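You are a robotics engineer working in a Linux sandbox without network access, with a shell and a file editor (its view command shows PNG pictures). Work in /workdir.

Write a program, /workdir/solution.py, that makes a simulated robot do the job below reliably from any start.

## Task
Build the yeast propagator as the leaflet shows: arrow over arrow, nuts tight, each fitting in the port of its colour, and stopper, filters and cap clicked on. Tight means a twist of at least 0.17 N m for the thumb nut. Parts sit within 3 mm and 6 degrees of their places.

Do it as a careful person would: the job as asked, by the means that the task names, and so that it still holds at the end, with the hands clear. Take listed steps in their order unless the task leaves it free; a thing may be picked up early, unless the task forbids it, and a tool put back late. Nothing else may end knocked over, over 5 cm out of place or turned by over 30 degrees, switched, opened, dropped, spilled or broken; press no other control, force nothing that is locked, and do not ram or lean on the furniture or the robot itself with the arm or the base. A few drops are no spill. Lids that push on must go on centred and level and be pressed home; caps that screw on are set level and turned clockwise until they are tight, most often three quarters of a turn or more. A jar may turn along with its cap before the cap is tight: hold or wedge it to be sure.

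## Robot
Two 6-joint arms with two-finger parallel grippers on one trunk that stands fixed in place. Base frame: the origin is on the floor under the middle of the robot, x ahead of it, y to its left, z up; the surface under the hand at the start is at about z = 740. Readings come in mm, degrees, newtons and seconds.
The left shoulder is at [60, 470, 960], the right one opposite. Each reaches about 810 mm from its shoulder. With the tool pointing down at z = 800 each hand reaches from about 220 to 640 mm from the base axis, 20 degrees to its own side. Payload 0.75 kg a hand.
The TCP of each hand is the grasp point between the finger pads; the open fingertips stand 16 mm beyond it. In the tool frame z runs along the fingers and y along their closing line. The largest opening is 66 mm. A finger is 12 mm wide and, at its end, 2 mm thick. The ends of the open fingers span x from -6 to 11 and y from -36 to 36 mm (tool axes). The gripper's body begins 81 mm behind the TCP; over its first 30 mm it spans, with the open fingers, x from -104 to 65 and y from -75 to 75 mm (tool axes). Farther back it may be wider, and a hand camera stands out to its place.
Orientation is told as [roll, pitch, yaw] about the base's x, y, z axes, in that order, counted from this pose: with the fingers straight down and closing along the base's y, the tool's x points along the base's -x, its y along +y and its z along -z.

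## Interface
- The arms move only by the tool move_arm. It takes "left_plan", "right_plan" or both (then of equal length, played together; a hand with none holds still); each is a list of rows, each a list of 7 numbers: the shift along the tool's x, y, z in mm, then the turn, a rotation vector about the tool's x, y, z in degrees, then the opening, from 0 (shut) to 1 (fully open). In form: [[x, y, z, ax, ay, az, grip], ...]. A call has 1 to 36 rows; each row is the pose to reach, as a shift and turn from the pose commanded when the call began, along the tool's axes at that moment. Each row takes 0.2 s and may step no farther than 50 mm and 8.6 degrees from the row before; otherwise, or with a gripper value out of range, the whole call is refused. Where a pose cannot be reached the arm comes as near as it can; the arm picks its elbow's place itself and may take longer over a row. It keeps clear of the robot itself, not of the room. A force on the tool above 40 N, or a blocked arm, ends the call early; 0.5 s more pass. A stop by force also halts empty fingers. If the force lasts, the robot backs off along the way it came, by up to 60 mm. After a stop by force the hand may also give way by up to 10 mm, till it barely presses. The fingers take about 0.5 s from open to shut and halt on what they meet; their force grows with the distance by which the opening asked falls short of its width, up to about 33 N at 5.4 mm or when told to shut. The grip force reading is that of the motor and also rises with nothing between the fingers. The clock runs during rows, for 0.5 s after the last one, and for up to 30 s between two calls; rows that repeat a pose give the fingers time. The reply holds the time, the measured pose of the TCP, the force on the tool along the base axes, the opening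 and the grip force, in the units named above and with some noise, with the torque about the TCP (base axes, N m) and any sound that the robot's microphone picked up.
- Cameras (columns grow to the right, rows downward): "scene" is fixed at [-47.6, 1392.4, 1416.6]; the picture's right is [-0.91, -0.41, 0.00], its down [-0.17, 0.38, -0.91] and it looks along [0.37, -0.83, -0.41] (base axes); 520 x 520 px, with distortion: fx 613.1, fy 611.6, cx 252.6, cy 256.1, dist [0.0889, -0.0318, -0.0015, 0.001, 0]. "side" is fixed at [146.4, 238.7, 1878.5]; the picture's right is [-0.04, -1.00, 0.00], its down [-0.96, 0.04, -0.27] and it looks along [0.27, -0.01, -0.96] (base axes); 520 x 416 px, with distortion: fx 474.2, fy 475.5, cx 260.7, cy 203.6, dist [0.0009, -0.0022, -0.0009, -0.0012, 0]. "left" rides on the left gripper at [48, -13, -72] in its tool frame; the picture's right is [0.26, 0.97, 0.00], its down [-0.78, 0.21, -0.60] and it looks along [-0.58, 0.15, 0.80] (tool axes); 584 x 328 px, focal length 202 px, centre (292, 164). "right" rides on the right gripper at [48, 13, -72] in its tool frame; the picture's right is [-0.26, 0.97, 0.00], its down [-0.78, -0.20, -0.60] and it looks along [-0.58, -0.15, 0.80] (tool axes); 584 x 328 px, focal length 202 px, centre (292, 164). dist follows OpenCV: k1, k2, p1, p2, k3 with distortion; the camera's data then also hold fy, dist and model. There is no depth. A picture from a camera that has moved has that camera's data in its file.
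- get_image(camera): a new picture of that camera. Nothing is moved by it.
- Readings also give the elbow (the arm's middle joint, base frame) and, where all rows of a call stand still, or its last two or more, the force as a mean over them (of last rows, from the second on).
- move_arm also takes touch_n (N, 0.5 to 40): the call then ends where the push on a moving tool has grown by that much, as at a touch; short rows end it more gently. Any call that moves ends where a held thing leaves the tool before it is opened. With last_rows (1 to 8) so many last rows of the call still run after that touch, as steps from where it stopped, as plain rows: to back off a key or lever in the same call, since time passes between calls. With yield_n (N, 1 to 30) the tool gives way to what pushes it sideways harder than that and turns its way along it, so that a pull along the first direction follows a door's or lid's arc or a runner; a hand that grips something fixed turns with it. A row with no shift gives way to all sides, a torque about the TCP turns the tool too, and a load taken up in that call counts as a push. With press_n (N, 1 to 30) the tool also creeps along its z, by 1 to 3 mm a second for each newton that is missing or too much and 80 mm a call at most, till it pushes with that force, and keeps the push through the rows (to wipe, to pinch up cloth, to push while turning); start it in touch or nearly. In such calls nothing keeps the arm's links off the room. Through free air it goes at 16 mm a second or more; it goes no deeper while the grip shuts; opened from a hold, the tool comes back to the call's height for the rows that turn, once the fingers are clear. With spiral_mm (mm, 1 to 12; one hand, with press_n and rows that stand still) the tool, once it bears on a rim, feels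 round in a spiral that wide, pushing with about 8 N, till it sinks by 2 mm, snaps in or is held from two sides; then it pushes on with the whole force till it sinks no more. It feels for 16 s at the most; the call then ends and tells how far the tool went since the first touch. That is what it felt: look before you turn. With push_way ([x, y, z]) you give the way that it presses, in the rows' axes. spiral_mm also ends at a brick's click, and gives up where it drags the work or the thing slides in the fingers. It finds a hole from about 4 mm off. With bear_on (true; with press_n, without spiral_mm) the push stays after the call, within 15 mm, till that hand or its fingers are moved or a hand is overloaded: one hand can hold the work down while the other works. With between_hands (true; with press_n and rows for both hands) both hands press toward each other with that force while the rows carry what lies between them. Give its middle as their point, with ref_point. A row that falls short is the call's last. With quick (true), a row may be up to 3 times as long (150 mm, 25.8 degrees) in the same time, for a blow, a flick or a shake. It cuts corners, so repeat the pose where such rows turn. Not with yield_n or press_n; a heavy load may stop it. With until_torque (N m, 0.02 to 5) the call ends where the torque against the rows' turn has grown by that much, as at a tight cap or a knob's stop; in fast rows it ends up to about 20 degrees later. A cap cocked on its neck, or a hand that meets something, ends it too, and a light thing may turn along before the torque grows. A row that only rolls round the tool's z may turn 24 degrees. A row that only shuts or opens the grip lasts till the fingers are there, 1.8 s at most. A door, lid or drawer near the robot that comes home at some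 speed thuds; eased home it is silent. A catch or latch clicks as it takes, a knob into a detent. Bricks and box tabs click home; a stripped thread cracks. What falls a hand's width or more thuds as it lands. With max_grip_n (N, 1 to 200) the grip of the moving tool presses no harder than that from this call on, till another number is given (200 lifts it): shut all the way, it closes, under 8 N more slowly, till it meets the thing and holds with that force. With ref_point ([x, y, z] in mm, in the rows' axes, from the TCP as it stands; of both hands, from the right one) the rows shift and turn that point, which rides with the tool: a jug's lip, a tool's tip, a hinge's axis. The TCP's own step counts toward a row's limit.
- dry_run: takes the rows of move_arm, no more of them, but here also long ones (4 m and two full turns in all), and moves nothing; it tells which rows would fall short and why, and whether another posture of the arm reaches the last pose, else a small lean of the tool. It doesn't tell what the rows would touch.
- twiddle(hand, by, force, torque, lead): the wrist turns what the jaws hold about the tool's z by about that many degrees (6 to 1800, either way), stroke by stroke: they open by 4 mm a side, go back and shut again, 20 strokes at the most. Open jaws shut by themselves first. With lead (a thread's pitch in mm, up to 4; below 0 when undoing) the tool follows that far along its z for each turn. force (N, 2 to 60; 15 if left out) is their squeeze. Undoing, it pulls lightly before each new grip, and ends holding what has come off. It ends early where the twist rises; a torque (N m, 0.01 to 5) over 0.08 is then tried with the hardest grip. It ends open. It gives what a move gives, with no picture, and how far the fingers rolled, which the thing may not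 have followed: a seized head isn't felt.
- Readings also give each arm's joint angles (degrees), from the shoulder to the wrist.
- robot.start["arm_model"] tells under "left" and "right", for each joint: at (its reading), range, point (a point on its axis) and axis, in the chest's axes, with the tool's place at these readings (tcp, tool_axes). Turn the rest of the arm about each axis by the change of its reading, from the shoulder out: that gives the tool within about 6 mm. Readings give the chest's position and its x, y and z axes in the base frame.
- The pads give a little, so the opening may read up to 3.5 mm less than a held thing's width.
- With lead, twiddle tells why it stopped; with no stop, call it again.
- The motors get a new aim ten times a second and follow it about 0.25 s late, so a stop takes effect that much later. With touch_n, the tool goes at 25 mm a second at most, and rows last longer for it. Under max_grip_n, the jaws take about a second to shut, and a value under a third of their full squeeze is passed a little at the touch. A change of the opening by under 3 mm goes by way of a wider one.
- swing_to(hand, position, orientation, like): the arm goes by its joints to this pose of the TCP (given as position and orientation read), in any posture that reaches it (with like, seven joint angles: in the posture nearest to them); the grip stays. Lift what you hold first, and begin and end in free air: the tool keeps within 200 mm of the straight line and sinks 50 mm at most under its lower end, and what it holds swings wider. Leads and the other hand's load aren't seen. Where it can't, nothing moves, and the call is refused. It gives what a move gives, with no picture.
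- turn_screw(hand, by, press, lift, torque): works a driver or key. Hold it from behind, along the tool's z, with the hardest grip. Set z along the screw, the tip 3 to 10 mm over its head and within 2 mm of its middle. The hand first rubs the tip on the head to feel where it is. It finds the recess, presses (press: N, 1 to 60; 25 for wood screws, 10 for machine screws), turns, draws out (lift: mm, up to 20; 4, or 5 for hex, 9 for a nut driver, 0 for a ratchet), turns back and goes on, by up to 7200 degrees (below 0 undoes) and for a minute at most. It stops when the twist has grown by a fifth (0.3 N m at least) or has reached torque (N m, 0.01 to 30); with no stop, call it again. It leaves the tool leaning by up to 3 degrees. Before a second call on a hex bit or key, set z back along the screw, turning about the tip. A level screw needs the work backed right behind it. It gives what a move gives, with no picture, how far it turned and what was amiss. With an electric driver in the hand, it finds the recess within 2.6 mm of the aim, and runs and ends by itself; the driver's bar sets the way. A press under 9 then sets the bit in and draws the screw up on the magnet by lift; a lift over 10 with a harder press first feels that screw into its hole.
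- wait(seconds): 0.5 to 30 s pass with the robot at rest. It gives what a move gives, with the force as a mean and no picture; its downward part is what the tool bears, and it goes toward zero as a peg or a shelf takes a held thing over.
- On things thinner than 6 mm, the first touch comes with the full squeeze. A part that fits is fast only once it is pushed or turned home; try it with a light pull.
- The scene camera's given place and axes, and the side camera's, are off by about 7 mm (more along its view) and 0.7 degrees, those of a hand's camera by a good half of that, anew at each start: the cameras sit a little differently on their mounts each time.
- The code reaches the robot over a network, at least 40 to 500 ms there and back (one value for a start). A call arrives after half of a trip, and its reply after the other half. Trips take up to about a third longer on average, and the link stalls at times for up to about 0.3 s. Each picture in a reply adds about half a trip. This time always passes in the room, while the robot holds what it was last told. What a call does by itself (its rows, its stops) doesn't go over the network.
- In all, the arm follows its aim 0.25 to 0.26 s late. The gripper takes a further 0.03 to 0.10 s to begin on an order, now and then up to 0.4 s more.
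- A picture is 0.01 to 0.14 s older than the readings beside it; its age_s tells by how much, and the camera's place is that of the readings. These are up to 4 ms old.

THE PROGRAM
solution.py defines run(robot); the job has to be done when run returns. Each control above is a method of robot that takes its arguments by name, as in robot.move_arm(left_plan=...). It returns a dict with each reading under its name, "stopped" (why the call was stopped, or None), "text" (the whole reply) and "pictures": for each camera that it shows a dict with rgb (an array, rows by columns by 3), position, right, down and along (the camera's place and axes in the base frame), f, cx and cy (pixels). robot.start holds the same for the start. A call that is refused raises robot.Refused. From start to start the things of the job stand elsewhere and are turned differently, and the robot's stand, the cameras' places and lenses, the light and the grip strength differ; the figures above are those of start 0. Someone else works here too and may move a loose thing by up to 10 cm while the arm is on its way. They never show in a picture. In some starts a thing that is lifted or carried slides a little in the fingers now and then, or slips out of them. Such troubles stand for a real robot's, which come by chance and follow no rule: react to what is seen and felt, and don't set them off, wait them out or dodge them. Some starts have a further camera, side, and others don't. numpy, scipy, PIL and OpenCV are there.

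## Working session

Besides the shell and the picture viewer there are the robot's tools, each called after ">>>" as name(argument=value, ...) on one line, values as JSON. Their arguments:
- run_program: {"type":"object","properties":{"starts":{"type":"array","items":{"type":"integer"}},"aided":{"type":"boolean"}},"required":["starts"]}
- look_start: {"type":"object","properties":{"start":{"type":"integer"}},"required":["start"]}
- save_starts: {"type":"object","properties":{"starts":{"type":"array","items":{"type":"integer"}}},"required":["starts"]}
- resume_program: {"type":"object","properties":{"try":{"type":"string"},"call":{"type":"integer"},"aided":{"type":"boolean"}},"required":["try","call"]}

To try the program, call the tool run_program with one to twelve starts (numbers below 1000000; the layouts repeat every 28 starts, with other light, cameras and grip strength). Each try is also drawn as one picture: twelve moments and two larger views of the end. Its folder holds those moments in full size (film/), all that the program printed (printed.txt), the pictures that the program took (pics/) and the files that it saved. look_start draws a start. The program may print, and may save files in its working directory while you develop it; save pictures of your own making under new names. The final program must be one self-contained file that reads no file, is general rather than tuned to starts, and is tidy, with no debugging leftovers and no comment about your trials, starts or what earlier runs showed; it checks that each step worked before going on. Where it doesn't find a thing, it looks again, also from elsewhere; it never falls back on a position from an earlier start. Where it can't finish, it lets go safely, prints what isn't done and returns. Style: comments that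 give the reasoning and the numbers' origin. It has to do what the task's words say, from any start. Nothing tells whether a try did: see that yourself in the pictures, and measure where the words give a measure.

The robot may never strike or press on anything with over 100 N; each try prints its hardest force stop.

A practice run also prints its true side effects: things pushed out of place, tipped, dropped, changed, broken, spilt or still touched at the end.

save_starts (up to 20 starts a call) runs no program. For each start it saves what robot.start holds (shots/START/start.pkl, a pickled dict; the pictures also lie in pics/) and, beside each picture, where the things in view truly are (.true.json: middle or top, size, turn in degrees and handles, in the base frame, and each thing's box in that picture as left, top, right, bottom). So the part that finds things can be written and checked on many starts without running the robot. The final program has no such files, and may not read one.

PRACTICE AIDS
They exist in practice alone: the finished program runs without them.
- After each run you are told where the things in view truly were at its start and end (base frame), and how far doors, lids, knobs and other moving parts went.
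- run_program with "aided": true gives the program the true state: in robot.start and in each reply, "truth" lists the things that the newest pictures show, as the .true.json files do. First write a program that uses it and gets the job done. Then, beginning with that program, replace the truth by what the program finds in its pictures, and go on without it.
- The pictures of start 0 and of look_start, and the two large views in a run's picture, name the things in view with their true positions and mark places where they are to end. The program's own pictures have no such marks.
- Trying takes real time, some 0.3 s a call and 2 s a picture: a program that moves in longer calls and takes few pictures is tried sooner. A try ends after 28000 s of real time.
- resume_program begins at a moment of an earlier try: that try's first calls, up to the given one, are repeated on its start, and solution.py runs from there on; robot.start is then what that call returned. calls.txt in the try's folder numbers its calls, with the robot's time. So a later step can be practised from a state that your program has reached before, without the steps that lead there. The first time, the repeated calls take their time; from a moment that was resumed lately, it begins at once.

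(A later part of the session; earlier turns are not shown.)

```bash
cd /workdir; ls; wc -l src/*.py; cat src/a_geometry.py src/b_shapes.py
```

```text
__pycache__
arm1.pkl
arm1.py
ba1.pkl
ba1.py
base.py
blobs0.py
build.py
core.py
dv.py
ef.py
exp1.py
exp2.py
harness.py
kin.py
lay.py
lg
pics
prep.pkl
prof.py
runs
shots
show.py
solution.py
src
start0
t1.py
t10.py
t11.py
t12.py
t13.py
t2.py
t3.py
t4.py
t5.py
t6.py
t7.py
t8.py
t9.py
tools.py
tube.py
v
  126 src/a_geometry.py
  152 src/b_shapes.py
  317 src/c_estimate.py
   62 src/d_eye.py
  265 src/e_find.py
  154 src/f_arm.py
  155 src/g_rig.py
  187 src/h_hands.py
 1418 total
"""Builds the yeast propagator of the leaflet with two soft arms and their hand cameras.

The arms' readings are off by several degrees, while the fits leave half a millimetre. So the
program first calibrates each arm against the parts themselves, and then keeps one estimate of
arms and parts that every further picture refines. Lengths are in mm, angles in degrees.
"""
import functools
import itertools

import cv2
import numpy as np
from scipy.spatial import ConvexHull
from scipy.spatial.transform import Rotation

TABLE = 740.0
RAD = np.pi / 180
X, Y, Z = np.eye(3)
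norm = np.linalg.norm
log = keep = lambda *a: None  # DEBUG


class Trouble(Exception):
    """A step did not work out; the text tells how."""


# ---------------------------------------------------------------------------- poses

def pose(at=(0, 0, 0), turn=(0, 0, 0)):
    """A 4 x 4 pose from a place and a rotation vector."""
    T = np.eye(4)
    T[:3, :3] = cv2.Rodrigues(np.asarray(turn, float) * RAD)[0]
    T[:3, 3] = at
    return T


def spin(axis, angle):
    return pose(turn=axis * angle)


def inverse(T):
    out = np.eye(4)
    out[:3, :3] = T[:3, :3].T
    out[:3, 3] = -T[:3, 3] @ T[:3, :3]
    return out


def carry(T, points):
    return np.asarray(points, float) @ T[:3, :3].T + T[:3, 3]


def turn_of(T):
    return Rotation.from_matrix(T[:3, :3]).as_rotvec(degrees=True)


def placed(T, at):
    out = T.copy()
    out[:3, 3] = at
    return out


def shifted(T, by):
    return placed(T, T[:3, 3] + by)


def bearing(v):
    return np.arctan2(v[1], v[0]) / RAD


def polar(radius, angle, z=0.0):
    angle = np.asarray(angle, float) * RAD
    return np.stack(np.broadcast_arrays(radius * np.cos(angle), radius * np.sin(angle), z), -1)


def wrap(angle, period=360):
    return (angle + period / 2) % period - period / 2


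def lean(T):
    """Angle between a pose's z axis and the vertical."""
    return np.arccos(np.clip(T[2, 2], -1, 1)) / RAD


# ---------------------------------------------------------------------------- kinematics

DOWN = spin(Y, 180)                    # the tool's orientation that reads [0, 0, 0]
UPPER_ARM = np.array([59.55, 0, 300])  # link lengths, from the joints' places in arm_model
FOREARM = 300.0
HAND = 199.8
LOWEST = np.array([-175, -104, 2, -175, -105, -175.])
HIGHEST = np.array([175, 70, 178, 175, 126, 175.])


def hand(at, heading, tilt=0.0):
    """A tool pose with a level closing line. The fingers lean by tilt towards the heading."""
    return pose(at, Z * heading) @ spin(Y, -tilt) @ DOWN


def heading_of(T):
    return wrap(bearing(T[:3, 1]) - 90)


def forward(q):
    """Tool pose, joint axes and points on them for joint angles q, seen from the shoulder."""
    T, axes, points = np.eye(4), [], []
    links = (0 * Z, UPPER_ARM, FOREARM * Z, 0 * Z, 0 * Z, 0 * Z)
    for axis, angle, link in zip((Z, Y, Y, Z, Y, Z), q, (0 * Z,) + links):
        T = T @ pose(link, axis * angle)
        axes.append(T[:3, :3] @ axis)
        points.append(T[:3, 3])
    return T @ pose(HAND * Z), np.array(axes), np.array(points)


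def backward(T, roll=0.0):
    """Joint angles for a tool pose seen from the shoulder, and the reach that is left over. Of the
    wrist's two postures it takes the one whose forearm roll is nearer to roll."""
    wrist = T[:3, 3] - HAND * T[:3, 2]
    upper, far = norm(UPPER_ARM), norm(wrist)
    crook = np.arctan2(UPPER_ARM[0], UPPER_ARM[2])
    bend = np.arccos(np.clip((far ** 2 - upper ** 2 - FOREARM ** 2) / (2 * upper * FOREARM), -1, 1))
    shoulder = (np.arctan2(norm(wrist[:2]), wrist[2]) - crook
                - np.arctan2(FOREARM * np.sin(bend), upper + FOREARM * np.cos(bend)))
    q = [bearing(wrist), shoulder / RAD, (bend + crook) / RAD]
    rest = inverse(spin(Z, q[0]) @ spin(Y, q[1] + q[2])) @ T
    side = 1 if rest[:3, 2] @ polar(1, roll) >= 0 else -1
    q += [bearing(side * rest[:2, 2]), side * lean(rest), bearing(side * rest[2, :2] * (-1, 1))]
    return np.array(q), upper + FOREARM - far


# ---------------------------------------------------------------------------- shapes

def tube(radius, low, high, edges='', bore=0.0, at=(0, 0)):
    """An upright tube. Edges that show in pictures: top, bottom, inner top, inner foot, sides."""
    return (at[0], at[1], bore, radius, low, high), edges


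def block(low, high, turn=0.0):
    return carry(spin(Z, turn), list(itertools.product(*zip(low, high))))


def around(make, count):
    """What make(angle) gives, for count equal angles."""
    return [item for k in range(count) for item in make(360 * k / count)]


def arrow(z):
    corners = [(-90.3, 0, z), (-75.3, 9, z), (-75.3, -9, z)]
    return list(itertools.combinations(corners, 2))


class Shape:
    """Tubes and convex blocks that hide what lies behind them, and edges to fit to pictures."""
    GAP = 0.75      # spacing of the points on the edges

    def __init__(self, tubes=(), blocks=(), lines=(), clear=False):
        self.tubes = np.array([t for t, _ in tubes], float).reshape(-1, 6)
        self.planes = [np.unique(ConvexHull(b).equations.round(5), axis=0) for b in blocks]
        self.clear = clear
        rows = []       # point, tangent, count along the edge, signed radius on a side, edge number
        for (x, y, bore, radius, low, high), edges in tubes:
            centre = np.array([x, y, 0])
            for mark, r, z in (('t', radius, high), ('b', radius, low), ('i', bore, high), ('f', bore, low)):
                if mark in edges:
                    a = np.linspace(0, 360, int(2 * np.pi * r / self.GAP), endpoint=False)
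                    self._edge(rows, centre + polar(r, a, z), polar(1, a + 90))
            for r in (radius, -radius) if 's' in edges else ():
                self._edge(rows, self._between(centre + low * Z, centre + high * Z), Z, r)
        for a, b in np.array(lines, float).reshape(-1, 2, 3):
            self._edge(rows, self._between(a, b), (b - a) / norm(b - a))
        self.edges = np.vstack(rows) if rows else np.zeros((0, 9))
        skin = [np.array([x, y, 0]) + polar(radius, np.linspace(0, 360, 8 + int(radius * 1.3)), z)
                for x, y, _, radius, low, high in self.tubes
                for z in np.linspace(low, high, 2 + int((high - low) / 8))]
        for b in blocks:
            hull = ConvexHull(b)
            skin += [np.linspace(b[i], b[j], 2 + int(norm(b[i] - b[j]) / 6))
                     for face in hull.simplices for i, j in itertools.combinations(face, 2)]
        self.skin = np.unique(np.vstack(skin + [self.edges[::8, :3]]).round(1), axis=0)
        self.middle = (self.skin.min(0) + self.skin.max(0)) / 2
        self.size = norm(self.skin - self.middle, axis=1).max()

    def _between(self, a, b):
        """Points along a straight edge, short of its corners."""
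        step = (b - a) / norm(b - a)
        return a + np.arange(1, norm(b - a) - 0.99, self.GAP)[:, None] * step

    @staticmethod
    def _edge(rows, points, tangent, side=0.0):
        part = np.zeros((len(points), 9))
        part[:, :3], part[:, 3:6], part[:, 6] = points, tangent, np.arange(len(points))
        part[:, 7:] = side, len(rows)
        rows.append(part)

    def outline(self, eye, gap):
        """Edge points about gap apart, as seen from eye, with their tangents and edge numbers."""
        rows = self.edges[self.edges[:, 6] % max(1, round(gap / self.GAP)) == 0]
        away = eye[:2] - rows[:, :2]
        far = norm(away, axis=1) + 1e-9
        angle = np.arctan2(away[:, 1], away[:, 0]) + np.arccos(np.clip(rows[:, 7] / far, -1, 1))
        points = rows[:, :3] + polar(rows[:, 7], angle / RAD)
        keep = far > 1.5 * abs(rows[:, 7])
        return points[keep], rows[keep, 3:6], rows[keep, 8]

    def hides(self, eye, points, margin):
        """Which points lie behind the shape, grown by margin, as seen from eye."""
        rays = points - eye
        hidden = np.zeros(len(points), bool)
        if len(self.tubes):
            x, y, bore, radius, low, high = self.tubes[:1 if self.clear else None].T
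            rise = rays[:, 2:] + 1e-9
            ends = np.clip([(low - margin - eye[2]) / rise, (high + margin - eye[2]) / rise], 0, 1)
            first, last = ends.min(0), ends.max(0)
            x, y = eye[0] - x, eye[1] - y
            a = (rays[:, :2] ** 2).sum(1, keepdims=True) + 1e-9
            b = rays[:, :1] * x + rays[:, 1:2] * y
            nearest, at_first, at_last = (a * t * t + 2 * b * t + x * x + y * y
                                          for t in (np.clip(-b / a, first, last), first, last))
            in_bore = (bore > 0) & (np.maximum(at_first, at_last) < (bore - margin) ** 2)
            hidden |= ((last > first) & (nearest < (radius + margin) ** 2) & ~in_bore).any(1)
        for planes in self.planes:
            rate = rays @ planes[:, :3].T + 1e-12
            cross = (margin - planes[:, :3] @ eye - planes[:, 3]) / rate
            hidden |= (np.where(rate < 0, cross, 0).max(1).clip(0)
                       < np.where(rate > 0, cross, 1).min(1).clip(None, 1))
        return hidden

    def gaps(self, points):
        """Distances of points from the shape, too small rather than too large."""
        gaps = [(points @ p[:, :3].T + p[:, 3]).max(1) for p in self.planes]
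        for x, y, bore, radius, low, high in self.tubes:
            r, z = norm(points[:, :2] - (x, y), axis=1), points[:, 2]
            gaps.append(np.max([r - radius, bore - r, z - high, low - z], axis=0))
        return np.min(gaps, axis=0)


# All sizes are measured in close-ups. Each part's origin is the middle of its lowest face; the x
# axes of stand and head plate point away from their arrows.
STUDS = polar(83.1, [0, 125, -125])
PORTS = {colour: polar(43.1, angle) for colour, angle in dict(
    red=30, white=90, black=150, yellow=-150, green=-90, blue=-30).items()}
SLOT_PITCH = 46.0
RACK_TOP = 108.0

STAND = Shape([tube(100, 0, 32, 'tb'), tube(96, 32, 36), tube(72, 36, 44, 'tbf', bore=65.8)]
              + [tube(5, 36, 139.5, 's', at=s) for s in STUDS]
              + [tube(2.9, 139.5, 160, 's', at=s) for s in STUDS], lines=arrow(36))
VESSEL = Shape([tube(65, 0, 5, 'b'), tube(65, 5, 100, 'fs', bore=62), tube(69, 100, 105, 'i', bore=62)], clear=True)
CAGE = Shape([tube(60, 0, 4, 'ti', bore=52), tube(7.5, 0, 12), tube(4, 12, 76, 's')],
             around(lambda a: [block((52, -1, 4), (60, 1, 85), a)], 4),
             around(lambda a: [carry(spin(Z, a), [(9, y, 4), (51, y, 4)]) for y in (-3.7, 3.7)]
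                    + [carry(spin(Z, a), [(60, 0, 10), (60, 0, 85)])], 4))
IMPELLER = Shape([tube(9, 0, 28, 'ti', bore=4.3)], around(lambda a: [block((9, -1, 0), (25, 1, 13.5), a)], 6),
                 around(lambda a: [carry(spin(Z, a), [(10, y, 13.5), (25, y, 13.5)]) for y in (-1, 1)], 6))
GASKET = Shape([tube(61.5, 0, 8, 'f', bore=57), tube(69, 8, 12, 'ti', bore=57)])
PLATE = Shape([tube(96, 0, 6.2, 'tb'), tube(14, 6.2, 28, 'ts', bore=8.2)]
              + [tube(11.4, 6.2, 14, 'tb', bore=6, at=p) for p in PORTS.values()]
              + [tube(3.5, 6, 6.2, 't', at=s) for s in STUDS], lines=arrow(6.2))
NUT = Shape([tube(8, 0, 9.3), tube(12.5, 9.3, 24, 'tbs')])
PROBE = Shape([tube(6, 0, 95, 's'), tube(8.9, 95, 125, 'ts'), tube(5, 125, 135, 'ts')])
PIPE = Shape([tube(3, 0, 80, 's'), tube(6, 86, 98), tube(8.9, 98, 120, 'ts'), tube(4, 120, 131, 'ts')])
CONDENSER = Shape([tube(8, 0, 22, 's'), tube(13.2, 22, 66, 's'), tube(13, 66, 72.4, 'tb'), tube(4, 72.4, 83, 'ts')])
STOPPER = Shape([tube(5.7, 0, 11, 's'), tube(8.6, 11, 25.8, 'tbs')])
EXHAUST_FILTER = Shape([tube(8.8, 0, 18, 's'), tube(19, 18, 24, 'tbs'), tube(3.5, 26, 33.3, 'ts')])
AIR_FILTER = Shape([tube(8.8, 0, 18, 's'), tube(15, 18, 24, 'tbs'), tube(3.3, 26, 33.3, 's')])
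CAP = Shape([tube(8.2, 0, 19.2, 'tbs')])
RACK = Shape(blocks=[block((-27, -18, 96), (257, 18, RACK_TOP)), block((-27, -33, 0), (257, 33, 6))]
             + [block((x, -18, 6), (x + 5, 18, 96)) for x in (-27, 252)])

# The gripper in the tool's axes. A finger is a wedge whose inner face is y = 0 at its tip.
FINGER = [np.array([(x, y, z) for xs, ys, z in (((-1.3, 8.4), (0, 2), 16), ((-22, 21), (5, 27), -46))
                    for x in xs for y in ys]), block((-24, 5, -81), (32, 42, -46))]
FINGERS = {side: Shape(blocks=[b * (1, side, 1) for b in FINGER]) for side in (1, -1)}
PALM = Shape(blocks=[block((-28, -75, -115), (32, 75, -78)), block((-30, -32, -240), (30, 32, -115)),
                     block((-111, -22, -138), (-28, 22, -90))])
LENS = Shape(blocks=[block((32, -32, -111), (68, 32, -64))])
OPEN = 65.9
# The outline of the open fingers, as the hand's own camera sees it.
FINGERTIPS = Shape(lines=[(np.array(line) + OPEN / 2 * Y) * (1, side, 1) for side in (1, -1) for line in (
    [(8.38, 1.95, 16), (14.47, 15.06, -14)], [(-1.31, 0, 16), (-11.87, 2.88, -14)], [(-1.31, 0, 16), (8.38, 0, 16)])])
```

```bash
cd /workdir; cat src/c_estimate.py
```

```text
# ---------------------------------------------------------------------------- the estimate

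def spread(lean=0.0, yaw=0.0, across=0.0, along=0.0):
    """Standard deviations of a frame's turns and shifts, about and along its own axes."""
    return np.array([lean, lean, yaw, across, across, along], float)


def motions(T, point):
    """Turn and shift of a point, for a degree about and a mm along each axis of a pose."""
    axes = T[:3, :3].T
    return np.block([[axes.T, np.zeros((3, 3))], [np.cross(axes, point - T[:3, 3]).T * RAD, axes.T]])


class World:
    """All frames, with one covariance over the six corrections that each of them may get."""

    def __init__(self):
        self.frames, self.things, self.arms = [], [], []
        self.cov = np.zeros((0, 0))

    def state(self):
        """All that fitting changes, so that a guess can be tried and taken back."""
        return self.cov.copy(), [dict(vars(frame)) for frame in self.frames]

    def restore(self, state):
        self.cov = state[0].copy()
        for frame, values in zip(self.frames, state[1]):
            vars(frame).update(values)

    def absorb(self, effect, information, pull):
        """Kalman step for a measurement of effect @ corrections, given by its normal equations."""
        link = self.cov @ effect.T
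        gain = link @ np.linalg.inv(np.eye(6) + information @ effect @ link)
        self.cov -= gain @ information @ link.T
        self.cov = (self.cov + self.cov.T) / 2
        for frame, step in zip(self.frames, (gain @ pull).reshape(-1, 6)):
            frame.nudge(step)


class Frame:
    """An uncertain pose relative to a parent frame, or to the robot's base."""

    def __init__(self, world, parent, local, sigma):
        self.world, self.parent, self.local = world, parent, local
        self.rows = slice(len(world.cov), len(world.cov) + 6)
        world.frames.append(self)
        world.cov = np.pad(world.cov, (0, 6))
        self.doubt(sigma)

    @property
    def pose(self):
        return self.local if self.parent is None else self.parent.pose @ self.local

    def doubt(self, sigma, keep=1.0):
        """Adds uncertainty, as six standard deviations or as what about() gives. keep is the share
        of the former error that lasts."""
        cov = self.world.cov
        cov[self.rows] *= keep
        cov[:, self.rows] *= keep
        root = np.diag(sigma) if np.ndim(sigma) == 1 else sigma
        cov[self.rows, self.rows] += root @ root.T

    def about(self, T, sigma):
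        """Standard deviations about and along the axes of another pose, in this frame's terms."""
        T = inverse(self.pose) @ T
        return motions(T, np.zeros(3)) * sigma

    def attach(self, parent, sigma, at=None):
        """Hangs the frame on another parent, at a pose in the base frame or where it is."""
        at = self.pose if at is None else at
        self.parent = parent
        self.local = at if parent is None else inverse(parent.pose) @ at
        self.doubt(sigma, keep=0)

    def nudge(self, step):
        self.local = self.local @ pose(step[3:], step[:3])

    def motions(self, point):
        """How a point that rides on this frame moves with each of the frame's corrections."""
        return motions(self.pose, point)

    def effect(self, point):
        """The same for all corrections in the world, through the chain of parents."""
        out = np.zeros((6, len(self.world.cov))) if self.parent is None else self.parent.effect(point)
        out[:, self.rows] = self.motions(point)
        return out


class Chain(Frame):
    """An arm from shoulder to tool. Its six corrections are the offsets of the joints' readings."""

    def __init__(self, world, parent, sigma):
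        super().__init__(world, parent, np.eye(4), sigma)
        self.offsets = np.zeros(6)
        self.read(np.zeros(6))

    def read(self, q):
        self.q = q
        self.local, self.axes, self.points = forward(q + self.offsets)

    def nudge(self, step):
        self.offsets = self.offsets + step
        self.read(self.q)

    def motions(self, point):
        T = self.parent.pose
        axes = self.axes @ T[:3, :3].T
        return np.vstack([axes.T, np.cross(axes, point - carry(T, self.points)).T * RAD])


class Thing(Frame):
    """A frame with a shape. Its play is how far it may have moved without the program's doing."""

    def __init__(self, world, name, shape, parent, local, sigma):
        super().__init__(world, parent, local, sigma)
        self.name, self.shape, self.play = name, shape, spread()

    @property
    def middle(self):
        return carry(self.pose, self.shape.middle)


# ---------------------------------------------------------------------------- pictures

class View:
    """One picture of a hand camera, with the readings of both arms at that moment."""
    STEP = 0.5      # px between the samples across an edge
    SAMPLES = np.random.default_rng(0).normal(size=(6, 700))

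    def __init__(self, arm, picture):
        self.arm, self.world = arm, arm.world
        self.rgb, self.f = picture['rgb'], picture['f']
        self.centre = np.array([picture['cx'], picture['cy']]) - 0.5    # pixel 0 spans 0 to 1
        self.limits = np.array(self.rgb.shape[1::-1]) - 1
        self.readings = [(a, a.chain.q, a.width) for a in self.world.arms]

    def recall(self):
        for arm, q, width in self.readings:
            arm.read(q, width)

    def balanced(self, blur=0.6):
        """The picture with its colour cast taken out, scaled so that the table's brightness is 1."""
        return cv2.GaussianBlur(self.rgb * self.arm.gains.astype(np.float32), (0, 0), blur)

    def image(self):
        return self.balanced()

    def pixels(self, points, camera):
        p = carry(inverse(camera), points)
        return p[..., :2] / np.maximum(p[..., 2:], 1e-3) * self.f + self.centre

    def shows(self, pixels, border=3):
        return ((pixels > border) & (pixels < self.limits - border)).all(-1)

    def unhidden(self, points, eye, things, own=None):
        """Which points neither a thing nor a gripper hides."""
        solids = [(t.shape, t.pose, -0.3 if t is own else 0.0) for t in things if t is own or not t.shape.clear]
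        solids += [(shape, T, 1.2 if arm is self.arm else 3.0) for arm in self.world.arms
                   for shape, T in arm.gripper(arm.tool.pose, arm.width)]
        rays = points - eye
        lengths = norm(rays, axis=1)
        seen = np.ones(len(points), bool)
        for shape, T, margin in solids:
            centre = carry(T, shape.middle) - eye
            along = (rays @ centre / lengths).clip(0, lengths)
            near = seen & (centre @ centre - 2 * along * (rays @ centre / lengths) + along ** 2
                           < (shape.size + 4) ** 2)
            if near.any():
                back = inverse(T)
                seen[near] = ~shape.hides(carry(back, eye), carry(back, points[near]), margin)
        return seen

    def edge_points(self, thing, T, camera):
        """For the thing at pose T: pixels of its visible edges, their normals, and how far each
        moves along its normal when the thing turns about its middle or shifts."""
        eye, middle = camera[:3, 3], carry(T, thing.shape.middle)
        gap = max(2.5 * norm(middle - eye) / self.f, thing.shape.size / 30)
        points, tangents, numbers = thing.shape.outline(carry(inverse(T), eye), gap)
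        tangents = tangents @ T[:3, :3].T
        seen = self.shows(self.pixels(carry(T, points), camera))
        if seen.any() and thing.shape is not FINGERTIPS:
            former, thing.local = thing.local, thing.local @ inverse(thing.pose) @ T
            seen[seen] = self.unhidden(carry(T, points[seen]), eye, self.world.things, thing)
            thing.local = former
        points, tangents = carry(T, points[seen]), tangents[seen]
        pixels = self.pixels(points, camera)
        slopes = np.stack([self.pixels(points + 0.1 * e, camera) - pixels for e in (X, Y, Z)], -1) * 10
        normals = np.einsum('nij,nj->ni', slopes, tangents)[:, ::-1] * (1, -1)
        normals /= norm(normals, axis=1, keepdims=True) + 1e-9
        shift = np.einsum('ni,nij->nj', normals, slopes)
        self.debug_points = points, numbers[seen]  # DEBUG
        return pixels, normals, np.hstack([np.cross(points - middle, shift) * RAD, shift])

    def edges_across(self, pixels, normals, reach, faint):
        """Along each normal: offsets, how surely an edge lies there (0 to 1), and its exact offset."""
        offsets = np.arange(-reach - 1, reach + 1.1, self.STEP)
        colours = 0
        for aside in (-1, 0, 1):
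            p = (pixels + aside * normals[:, ::-1] * (1, -1))[:, None] + offsets[:, None] * normals[:, None]
            colours += cv2.remap(self.image, p.astype(np.float32), None, cv2.INTER_LINEAR,
                                 borderMode=cv2.BORDER_REPLICATE) / 3
        change = colours[:, 3:] - colours[:, :-3]
        grey = change.mean(-1, keepdims=True)
        # Shading changes the brightness and hardly the hue, so a change of hue counts more.
        slope = np.sqrt(grey[..., 0] ** 2 + 3 * ((change - grey) ** 2).sum(-1))
        before, here, after = slope[:, :-2], slope[:, 1:-1], slope[:, 2:]
        offsets = offsets[1:-4] + 1.5 * self.STEP
        contrast = here / (colours[:, 2:-3].mean(-1) + 0.3)
        sure = np.where((here > before) & (here >= after), contrast ** 2 / (contrast ** 2 + faint ** 2), 0)
        exact = offsets + self.STEP * np.clip((before - after) / (2 * (before + after) - 4 * here - 1e-9), -1, 1)
        return offsets, sure.astype(np.float32), exact, contrast

    def best_guess(self, pixels, normals, moves, cov, faint):
        """Tries poses all over the uncertainty, since the nearest edges may be the wrong ones."""
        values, vectors = np.linalg.eigh(cov)
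        root = vectors * np.sqrt(values.clip(0))
        moves = moves @ root
        sigma = np.percentile(norm(moves, axis=1), 90)
        if sigma < 0.5:
            return np.zeros(6)
        offsets, sure, _, _ = self.edges_across(pixels, normals, min(3 * sigma + 2, 40) // 1, faint)
        best, width = np.zeros(6), 1.4
        rows = np.arange(len(pixels))[:, None]
        while width * sigma > 0.4:
            blur = max(0.6, 0.2 * width * sigma) / self.STEP
            near = (cv2.GaussianBlur(sure, (0, 1), blur) * blur * 2.5).clip(0, 1)
            tries = best[:, None] + width * self.SAMPLES
            columns = np.rint((moves @ tries - offsets[0]) / self.STEP).astype(int)
            score = near[rows, columns.clip(0, len(offsets) - 1)].mean(0) - 0.004 * (tries ** 2).sum(0)
            best, width = tries[:, score.argmax()], width * 0.35
        return root @ best

    def match(self, thing):
        """Fits a thing's edges. Gives the share of them that were found and the measurement for
        the estimate, or None where too little of the thing is in view."""
        camera, start, middle = self.arm.camera.pose, thing.pose, thing.middle
        effect = thing.effect(middle) - self.arm.camera.effect(middle)
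        cov = effect @ self.world.cov @ effect.T
        step = np.zeros(6)
        faint = 0.02 if thing.shape.clear else 0.035    # the contrast of an edge that counts half
        for tolerance in (None, 1.2, 0.8):
            T = pose(middle + step[3:], step[:3]) @ shifted(start, -middle)
            pixels, normals, moves = self.edge_points(thing, T, camera)
            if len(pixels) < 12:
                return None
            if tolerance is None:
                step = self.best_guess(pixels, normals, moves, cov, faint)
                continue
            _, sure, exact, contrast = self.edges_across(pixels, normals, 3, faint)
            pick = (np.sqrt(contrast) * (sure > 0) * np.exp(-0.5 * (exact / tolerance) ** 2)).argmax(1)
            sure, found = (a[np.arange(len(pick)), pick] for a in (sure, exact))
            found = found + moves @ step
            # Neighbouring points share their errors, so a thing counts as 40 points of 0.35 px at most.
            worth = min(0.5, 40 / len(pixels)) / 0.35 ** 2
            for _ in range(4):
                miss = found - moves @ step
                weights = sure / (1 + (miss / (0.6 * tolerance)) ** 2) ** 2
                information, pull = worth * (moves.T * weights) @ moves, worth * moves.T @ (weights * found)
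                step = np.linalg.solve(np.eye(6) + cov @ information, cov @ pull)
        self.last = thing, pixels, miss, sure, moves, step  # DEBUG
        return np.mean(sure * (abs(miss) < 1.0)), effect, information, pull

    def fit(self, thing):
        """Lets the estimate learn from a thing's edges if they match, and gives their share."""
        found = self.match(thing)
        if found is not None and found[0] > MATCH:
            self.world.absorb(*found[1:])
        return found and found[0]

    def nearness(self, thing):
        """How large a thing is in the picture; 0 if it is too far or behind the camera."""
        camera, size = self.arm.camera.pose, thing.shape.size
        ray = thing.middle - camera[:3, 3]
        return size / norm(ray) * (len(thing.shape.edges) > 0 and norm(ray) < 420 + size and ray @ camera[:3, 2] > -size)


def track(views, thing, wary):
    """Fits a thing to pictures of one moment, and gives the mean share of its edges that match. If
    it matches badly, and clearly better within its play, it is taken to have moved."""
    def attempt(order):
        shares = {view.arm.tool: view.fit(thing) for view in order}
        shares = {tool: share for tool, share in shares.items() if share is not None}
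        # The camera of the hand that holds it sees at once whether it has slid.
        return shares and (np.mean(list(shares.values())), shares.get(thing.parent), world.state())

    world = thing.world
    thing.doubt(thing.play * wary / 10)
    start = world.state()
    if not (first := attempt(views)):
        return None
    share, in_hand, state = first
    if thing.play.any() and (in_hand or share) < (0.65 if wary else 0.45):
        needed = max(share + 0.12, 0.5 if wary else 0.75)
        for order in itertools.permutations(views):
            world.restore(start)
            thing.doubt(thing.play)
            before = thing.pose  # DEBUG
            if (moved := attempt(order)) and moved[0] > needed:
                log('moved', thing.name, share, moved[0], (thing.pose - before)[:3, 3], turn_of(thing.pose @ inverse(before)))  # DEBUG
                needed = share = moved[0]
                state = moved[2]
        world.restore(state)
    return share


def study(views, wary=()):
    """Fits all things in view, the largest first. Gives the shares of their edges that match."""
    near = {thing: [view for view in views if view.nearness(thing)] for thing in views[0].world.things}
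    order = sorted(near, key=lambda thing: -max(view.nearness(thing) for view in views))
    shares = {thing: track(near[thing], thing, thing in wary) for thing in order}
    return {thing: share for thing, share in shares.items() if share is not None}


MATCH = 0.42    # share of a thing's edges that must be found; on the bare table it is about 0.1
```

```bash
cd /workdir; cat src/d_eye.py src/e_find.py
```

```text
# ---------------------------------------------------------------------------- an arm's readings

class Limb:
    """Where an arm truly is: its readings, corrected by what the pictures have taught."""
    SLACK = spread(0.06, 0.06, 0.3, 0.3)    # what joint offsets and camera mount leave unexplained

    def __init__(self, world, side, start):
        self.world, self.side = world, side
        sign = 1 if side == 'left' else -1
        self.signs = np.array([-sign, 1, 0, 1, -sign, 1, -sign])    # of the seven joint readings
        self.shoulder = np.array(start['chest position']).round() + start['arm_model'][side]['point'][1]
        self.base = Frame(world, None, pose(self.shoulder), spread(0.1, 0.1, 2, 2))
        self.chain = Chain(world, self.base, (1.5, 1.5, 1.5, 4, 4, 5))
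        self.tool = Frame(world, self.chain, np.eye(4), self.SLACK)
        # The camera's given place, less a small offset of its own, is a reading of the tool's pose.
        read, seen = self.reading(start), self.camera_reading(start['pictures'][side])
        self.mount = placed(inverse(read) @ seen, (48.35, -12.8 * sign, -72.4))
        self.camera_offset = (seen - read @ self.mount)[:3, 3]
        self.camera = Frame(world, self.tool, self.mount, spread(0.4, 0.4, 2.5, 6))
        self.tips = Thing(world, 'fingertips', FINGERTIPS, self.tool, np.eye(4), spread(0.05, 0.05, 0.1, 0.2))
        self.gains = np.ones(3)
        self.note(start)
        world.arms.append(self)

    def reading(self, reply):
        T = pose(reply[self.side + '_position'])
        T[:3, :3] = Rotation.from_euler('xyz', reply[self.side + '_orientation'], degrees=True).as_matrix()
        return T @ DOWN

    @staticmethod
    def camera_reading(picture):
        u, _, v = np.linalg.svd(np.transpose([picture['right'], picture['down'], picture['along']]))
        T = pose(picture['position'])
        T[:3, :3] = u @ v
        return T

    def joints(self, reading, roll):
        return backward(shifted(reading, -self.shoulder), roll)[0]

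    def note(self, reply):
        roll = reply[self.side + '_joint angles'][4] * self.signs[4]
        self.read(self.joints(self.reading(reply), roll), reply[self.side + '_grip_width'])

    def read(self, q, width):
        """Takes new readings. What was learnt about the slack fades as the joints turn."""
        keep = np.exp(-max(0, norm(q - self.chain.q) - 0.1) / 25)
        self.tool.local = pose(keep * self.tool.local[:3, 3], keep * turn_of(self.tool.local))
        self.tool.doubt(self.SLACK * np.sqrt(1 - keep ** 2), keep)
        self.chain.read(q)
        self.width = width

    def view(self, picture):
        reading = shifted(self.camera_reading(picture), -self.camera_offset) @ inverse(self.mount)
        self.read(self.joints(reading, self.chain.q[3]), self.width)
        return View(self, picture)

    @staticmethod
    def gripper(T, width):
        """The gripper's solids at tool pose T."""
        return [(PALM, T)] + [(FINGERS[s], T @ pose(s * width / 2 * Y)) for s in FINGERS]


# ---------------------------------------------------------------------------- colours

TABLE_COLOUR = np.array([0.945, 1.095, 0.96])    # relative to grey
TABLE_AREA = np.array([[250, -420], [760, 830]])    # x and y between which parts are looked for
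HUES = dict(red=(-15, 8), gasket=(4, 18), orange=(15, 32), yellow=(39, 60), green=(115, 165),
            blue=(200, 235), purple=(250, 290))


def balance(arm, views):
    """Sets a camera's colour gains from the table, which fills most of the work area."""
    colours = []
    ground = np.mgrid[270:660:10, -300:700:10, TABLE:TABLE + 1].reshape(3, -1).T
    for view in views:
        view.recall()
        pixels = view.pixels(ground, arm.camera.pose)
        columns, rows = pixels[view.shows(pixels)].astype(int).T
        colours.append(view.rgb[rows, columns].astype(float))
    colours = np.vstack(colours)
    colours = colours[colours.mean(1) > 0.55 * np.percentile(colours.mean(1), 85)]     # not the fingers
    tint = colours / colours.mean(1, keepdims=True)
    table = norm(tint - np.median(tint, 0), axis=1) < 0.04
    arm.gains = TABLE_COLOUR / np.median(colours[table], 0)


def paints(view):
    """How much each pixel has of each colour, from 0 to 1."""
    image = view.balanced(0.8)
    hue, saturation, value = cv2.split(cv2.cvtColor(image, cv2.COLOR_RGB2HSV))
    vivid = ((saturation - 0.3) / 0.2).clip(0, 1) * (value > 0.25)
    out = {name: vivid * (abs(wrap(hue - (a + b) / 2)) < (b - a) / 2) for name, (a, b) in HUES.items()}
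    light = image.mean(-1)
    greenness = (image[..., 1] - (image[..., 0] + image[..., 2]) / 2) / (light + 0.01)
    out['black'] = ((0.55 - light) / 0.2).clip(0, 1) * (1 - vivid)
    out['grey'] = ((0.12 - greenness) / 0.1).clip(0, 1) * (1 - vivid) * (1 - out['black'])
    out['white'] = out['grey'] * ((light - 1.0) / 0.2).clip(0, 1)
    out['clear'] = ((0.145 - greenness) / 0.03).clip(-1, 1) * (greenness > 0.06) * (1 - vivid)
    return out


# ---------------------------------------------------------------------------- first calibration

def spots(view):
    """Small coloured patches that lie whole in the picture: colour and ray in the camera's axes."""
    found, colours = [], paints(view)
    fingers = cv2.morphologyEx((colours['black'] > 0.5).astype(np.uint8), cv2.MORPH_OPEN, np.ones((25, 25)))
    fingers = cv2.dilate(fingers, np.ones((7, 7)))
    for colour in ('red', 'orange', 'yellow', 'green', 'blue', 'purple'):
        mask = (colours[colour] > 0.5).astype(np.uint8)
        for contour in cv2.findContours(mask, cv2.RETR_EXTERNAL, cv2.CHAIN_APPROX_NONE)[0]:
            rim, moments = contour[:, 0], cv2.moments(cv2.convexHull(contour))
            if (20 < moments['m00'] < 1500 and cv2.contourArea(contour) > 0.7 * moments['m00']
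                    and view.shows(rim, 1).all() and not fingers[rim[:, 1], rim[:, 0]].any()):
                centre = np.array([moments['m10'], moments['m01']]) / moments['m00']
                found.append((colour, np.append((centre - view.centre) / view.f, 1)))
    return found


def agree(world, views):
    """Corrects the arms until spots of one colour fall on the same places in all the views."""
    seen = [(view, spots(view)) for view in views]
    level = TABLE + 15      # the mean height of ports, arrows and small parts

    def pairs():
        places, slopes, colours, owners = [], [], [], []
        for number, (view, found) in enumerate(seen):
            view.recall()
            camera = view.arm.camera.pose
            effect = view.arm.camera.effect(camera[:3, 3])
            effect[:, view.arm.tool.rows] = 0
            for colour, ray in found:
                ray = camera[:3, :3] @ ray
                reach = ray * (level - camera[2, 3]) / min(ray[2], -1e-3)
                place = camera[:3, 3] + reach
                if norm(reach) < 520 and 230 < place[0] < 640 and -420 < place[1] < 760:
                    shift = effect[3:] + np.cross(effect[:3].T, reach).T * RAD
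                    places.append(place[:2])
                    slopes.append(shift[:2] - np.outer(ray[:2] / ray[2], shift[2]))
                    colours.append(colour)
                    owners.append((number, world.arms.index(view.arm)))
        places, slopes, colours, owners = map(np.array, (places, slopes, colours, owners))
        if len(places) < 12:
            raise Trouble('the survey shows too few parts')
        i, j = np.nonzero((colours[:, None] == colours) & (owners[:, :1] < owners[:, 0]))
        near = norm(places[i] - places[j], axis=1) < 160
        i, j = i[near], j[near]
        return places[i] - places[j], slopes[i] - slopes[j], owners[i, 1], owners[j, 1]

    def apply(step):
        for frame, part in zip(world.frames, step.reshape(-1, 6)):
            frame.nudge(part)

    prior = np.linalg.inv(world.cov + 1e-9 * np.eye(len(world.cov)))
    total = np.zeros(len(prior))
    gaps, slopes, first, second = pairs()
    for number, arm in enumerate(world.arms):
        # The wrist's offsets are large enough to pair the wrong spots, so they are tried out first.
        own = (first == number) & (second == number)
        tries = np.zeros((len(prior), 9 ** 3))
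        tries[arm.chain.rows][3:] = np.mgrid[-10:11:2.5, -10:11:2.5, -10:11:2.5].reshape(3, -1)
        misses = ((gaps[own, :, None] + slopes[own] @ tries) ** 2).sum(1)
        total += tries[:, np.exp(-misses / (2 * 12 ** 2)).sum(0).argmax()]
    apply(total)
    for radius in (20, 16, 13, 10, 8, 6, 5, 4, 4):
        gaps, slopes, _, _ = pairs()
        weights = np.exp(-(gaps ** 2).sum(1) / (2 * radius ** 2)) / (2 * radius ** 2)
        information = np.einsum('p,pai,paj->ij', weights, slopes, slopes) + prior
        step = -np.linalg.solve(information, np.einsum('p,pai,pa->i', weights, slopes, gaps) + prior @ total)
        total += step
        apply(step)
    world.cov = np.linalg.inv(information)


# ---------------------------------------------------------------------------- finding parts

def ring(colour, height, inner, outer, weight=1.0, at=(0, 0)):
    return colour, height, inner, outer, weight, np.array(at[:2], float)


def patch(colour, height, radius):
    """A patch of a colour with none of it around."""
    return [ring(colour, height, 0, radius - 2), ring(colour, height, radius + 5, radius + 12, -1)]


# What an upright part looks like in slices at its own heights. Rings off the axis tell its yaw.
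LOOKS = {
    STAND: [ring('blue', 36, 0, 60, 0.5), ring('blue', 36, 76, 96, 0.5), ring('blue', 36, 66, 72, -0.5),
            ring('blue', 36, 108, 116, -0.5), ring('orange', 36, 0, 5, 0.5, at=(-81, 0))],
    PLATE: [ring('grey', 6, 58, 94), ring('grey', 6, 100, 110, -1), ring('orange', 6, 0, 5, 0.5, at=(-81, 0))],
    GASKET: [ring('gasket', 10, 58, 68)],
    CAGE: [ring('grey', 3, 53, 59, 1.3), ring('grey', 3, 64, 72, -0.7), ring('grey', 3, 25, 47, -0.6)]
          + [ring('grey', 3, 0, 3, 0.03, at=polar(r, a)) for r in (25, 40) for a in (0, 90, 180, 270)],
    VESSEL: [ring('clear', z, a, b, w) for z in (2, 50, 103) for a, b, w in ((45, 63, 0.22), (70, 85, -0.22))],
    NUT: patch('orange', 18, 12),
    EXHAUST_FILTER: patch('purple', 22, 19),
    CAP: patch('yellow', 12, 8),
    STOPPER: patch('black', 19, 9),
    IMPELLER: [ring('grey', 8, 9, 22, 1.4), ring('grey', 8, 29, 36, -1.4), ring('grey', 28, 5, 8, 0.4)]
              + [ring('grey', 10, 0, 2, 0.02, at=polar(20, a)) for a in range(0, 360, 60)],
    AIR_FILTER: [ring('white', 24, 0, 13), ring('grey', 24, 21, 28, -1)],
}


class Plan:
    """Views laid over each other on level planes: what truly lies in a plane falls together."""
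    CELL = 2.0

    def __init__(self, views):
        self.xs, self.ys = (np.arange(a, b, self.CELL) for a, b in zip(*TABLE_AREA + [[-110], [110]]))
        self.grid = np.stack(np.meshgrid(self.xs, self.ys, indexing='ij'), -1)
        self.inside = ((self.grid > TABLE_AREA[0]) & (self.grid < TABLE_AREA[1])).all(-1)
        self.views, self.layers, self.slices = views, [], {}
        for view in views:
            view.recall()
            camera = view.arm.camera.pose
            pixels = np.mgrid[1.5:view.limits[1]:4, 1.5:view.limits[0]:4][::-1].transpose(1, 2, 0)
            rays = np.dstack([(pixels - view.centre) / view.f, np.ones(pixels.shape[:2])]) @ camera[:3, :3].T
            rays /= norm(rays, axis=2, keepdims=True)
            free = view.unhidden(camera[:3, 3] + 130 * rays.reshape(-1, 3), camera[:3, 3], things=[])
            # Steep and near looks count most: they see the finest and are the least often hidden.
            worth = (free.reshape(rays.shape[:2]) * (-rays[..., 2]).clip(0) ** 3).astype(np.float32)
            worth = cv2.resize(cv2.erode(worth, np.ones((3, 3))), view.rgb.shape[1::-1])
            lens = np.array([[view.f, 0, view.centre[0]], [0, view.f, view.centre[1]], [0, 0, 1]])
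            self.layers.append((lens @ inverse(camera)[:3], worth * (250 / (camera[2, 3] - TABLE)) ** 2, paints(view)))

    def slice(self, colour, height):
        """The mean share of a colour over the plane at a height above the table."""
        if (colour, height) not in self.slices:
            total = np.zeros(self.grid.shape, np.float32)
            cells = np.array([[0, self.CELL, self.xs[0]], [self.CELL, 0, self.ys[0]], [0, 0, TABLE + height], [0, 0, 1]])
            for projection, worth, colours in self.layers:
                warp = projection @ cells
                ahead = warp[2, 1] * np.arange(len(self.xs))[:, None] + warp[2, 0] * np.arange(len(self.ys)) > -warp[2, 2]
                layer = np.dstack([colours[colour] * worth, worth]).astype(np.float32)
                cv2.add(total, cv2.warpPerspective(layer, warp, ahead.shape[::-1], flags=cv2.INTER_LINEAR | cv2.WARP_INVERSE_MAP),
                        total, ahead.view(np.uint8))
            self.slices[colour, height] = total[..., 0] / (total[..., 1] + 0.1)
        return self.slices[colour, height]

    def response(self, colour, height, inner, outer, weight):
        steps = np.arange(-(outer // self.CELL), outer // self.CELL + 1) * self.CELL
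        radii = np.hypot(steps[:, None], steps)
        kernel = ((radii >= inner) & (radii <= outer)).astype(np.float32)
        return cv2.filter2D(self.slice(colour, height), -1, kernel * weight / kernel.sum())

    def guesses(self, looks, allowed):
        """The best scores and poses for a part's looks among the allowed cells."""
        centred = sum(self.response(*r[:5]) for r in looks if not r[5].any())
        centred = np.where(allowed & self.inside, centred, -9)
        aside = [(self.response(*r[:5]), r[5]) for r in looks if r[5].any()]
        yaws, found = np.arange(-180, 180), []
        for _ in range(4):
            cell = np.unravel_index(centred.argmax(), centred.shape)
            scores = np.full(len(yaws), centred[cell])
            for response, at in aside:
                i, j = np.rint(cell + polar(norm(at), yaws + bearing(at))[:, :2] / self.CELL).astype(int).T
                scores += response[i.clip(0, len(self.xs) - 1), j.clip(0, len(self.ys) - 1)]
            scores = cv2.blur(np.tile(scores, 3)[None], (5, 1))[0, 360:720]
            found.append((scores.max(), pose((*self.grid[cell], TABLE), Z * yaws[scores.argmax()])))
            centred[norm(self.grid - self.grid[cell], axis=-1) < 15] = -9
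        return [f for f in found if f[0] > max(f[0] for f in found) - 0.3]

    def free(self, shape, things):
        """The cells where a shape would not stand in one of the things."""
        allowed = np.ones(self.grid.shape[:2], bool)
        radius = footprint(shape) if shape is not RACK else 10
        for thing in things:
            T = thing.pose
            if thing.shape is RACK:
                local = (self.grid - T[:2, 3]) @ T[:2, :2]
                allowed &= (abs(local - (115, 0)) > np.array([140, 25]) + radius - 8).any(-1)
            elif thing.parent is None:
                allowed &= norm(self.grid - thing.middle[:2], axis=-1) > footprint(thing.shape) + radius - 8
        return allowed

    def locate(self, thing, looks, riders=(), near=None):
        """Puts a thing where its colours are and its edges, or those of what rides on it, match
        best. Tells whether it is there."""
        world = thing.world
        others = [t for t in world.things if t is not thing]
        allowed = self.free(thing.shape, others)
        if near is not None:
            allowed &= norm(self.grid - near[:2], axis=-1) < 140
        turns = any(r[5].any() for r in looks)
        world.things = others + [thing] + [t for t in riders if t not in others]
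        start, results = world.state(), []
        for score, T in self.guesses(looks, allowed):
            for yaw in (0, -6, 6) if thing.shape is STAND else (0,):    # pillars look alike
                world.restore(start)
                thing.attach(None, spread(0, 3 * turns, 4, 0), T @ spin(Z, yaw))
                results.append((score, self.match(list(riders) or [thing]), world.state()))
        score, share, state = max(results, key=lambda r: r[0] + 2 * r[1])
        log('locate', thing.name, [(round(a, 2), round(b, 2)) for a, b, _ in results])  # DEBUG
        found = share > MATCH and score > (0.08 if thing.shape is VESSEL else 0.3)
        world.restore(state if found else start)
        if not found:
            world.things = others
        return found

    def match(self, things):
        """The mean share of edges that match in the views that show the things best."""
        points = np.vstack([carry(t.pose, t.shape.skin[::1 + len(t.shape.skin) // 40]) for t in things])
        others = [t for t in things[0].world.things if t not in things]
        merits = {}
        for view in self.views:
            view.recall()
            camera = view.arm.camera.pose
            shown = points[view.shows(view.pixels(points, camera))]
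            if len(shown):
                merits[view] = (view.unhidden(shown, camera[:3, 3], others).sum()
                                / norm(points.mean(0) - camera[:3, 3]))
        shares = []
        for view in sorted(merits, key=merits.get, reverse=True)[:4]:
            view.recall()
            for thing in things:
                found = view.match(thing)
                if found is not None:
                    shares.append(found[0])
                    view.world.absorb(*found[1:])
        return np.mean(shares) if shares else 0.0


def footprint(shape):
    return norm(shape.skin[:, :2], axis=1).max()
```

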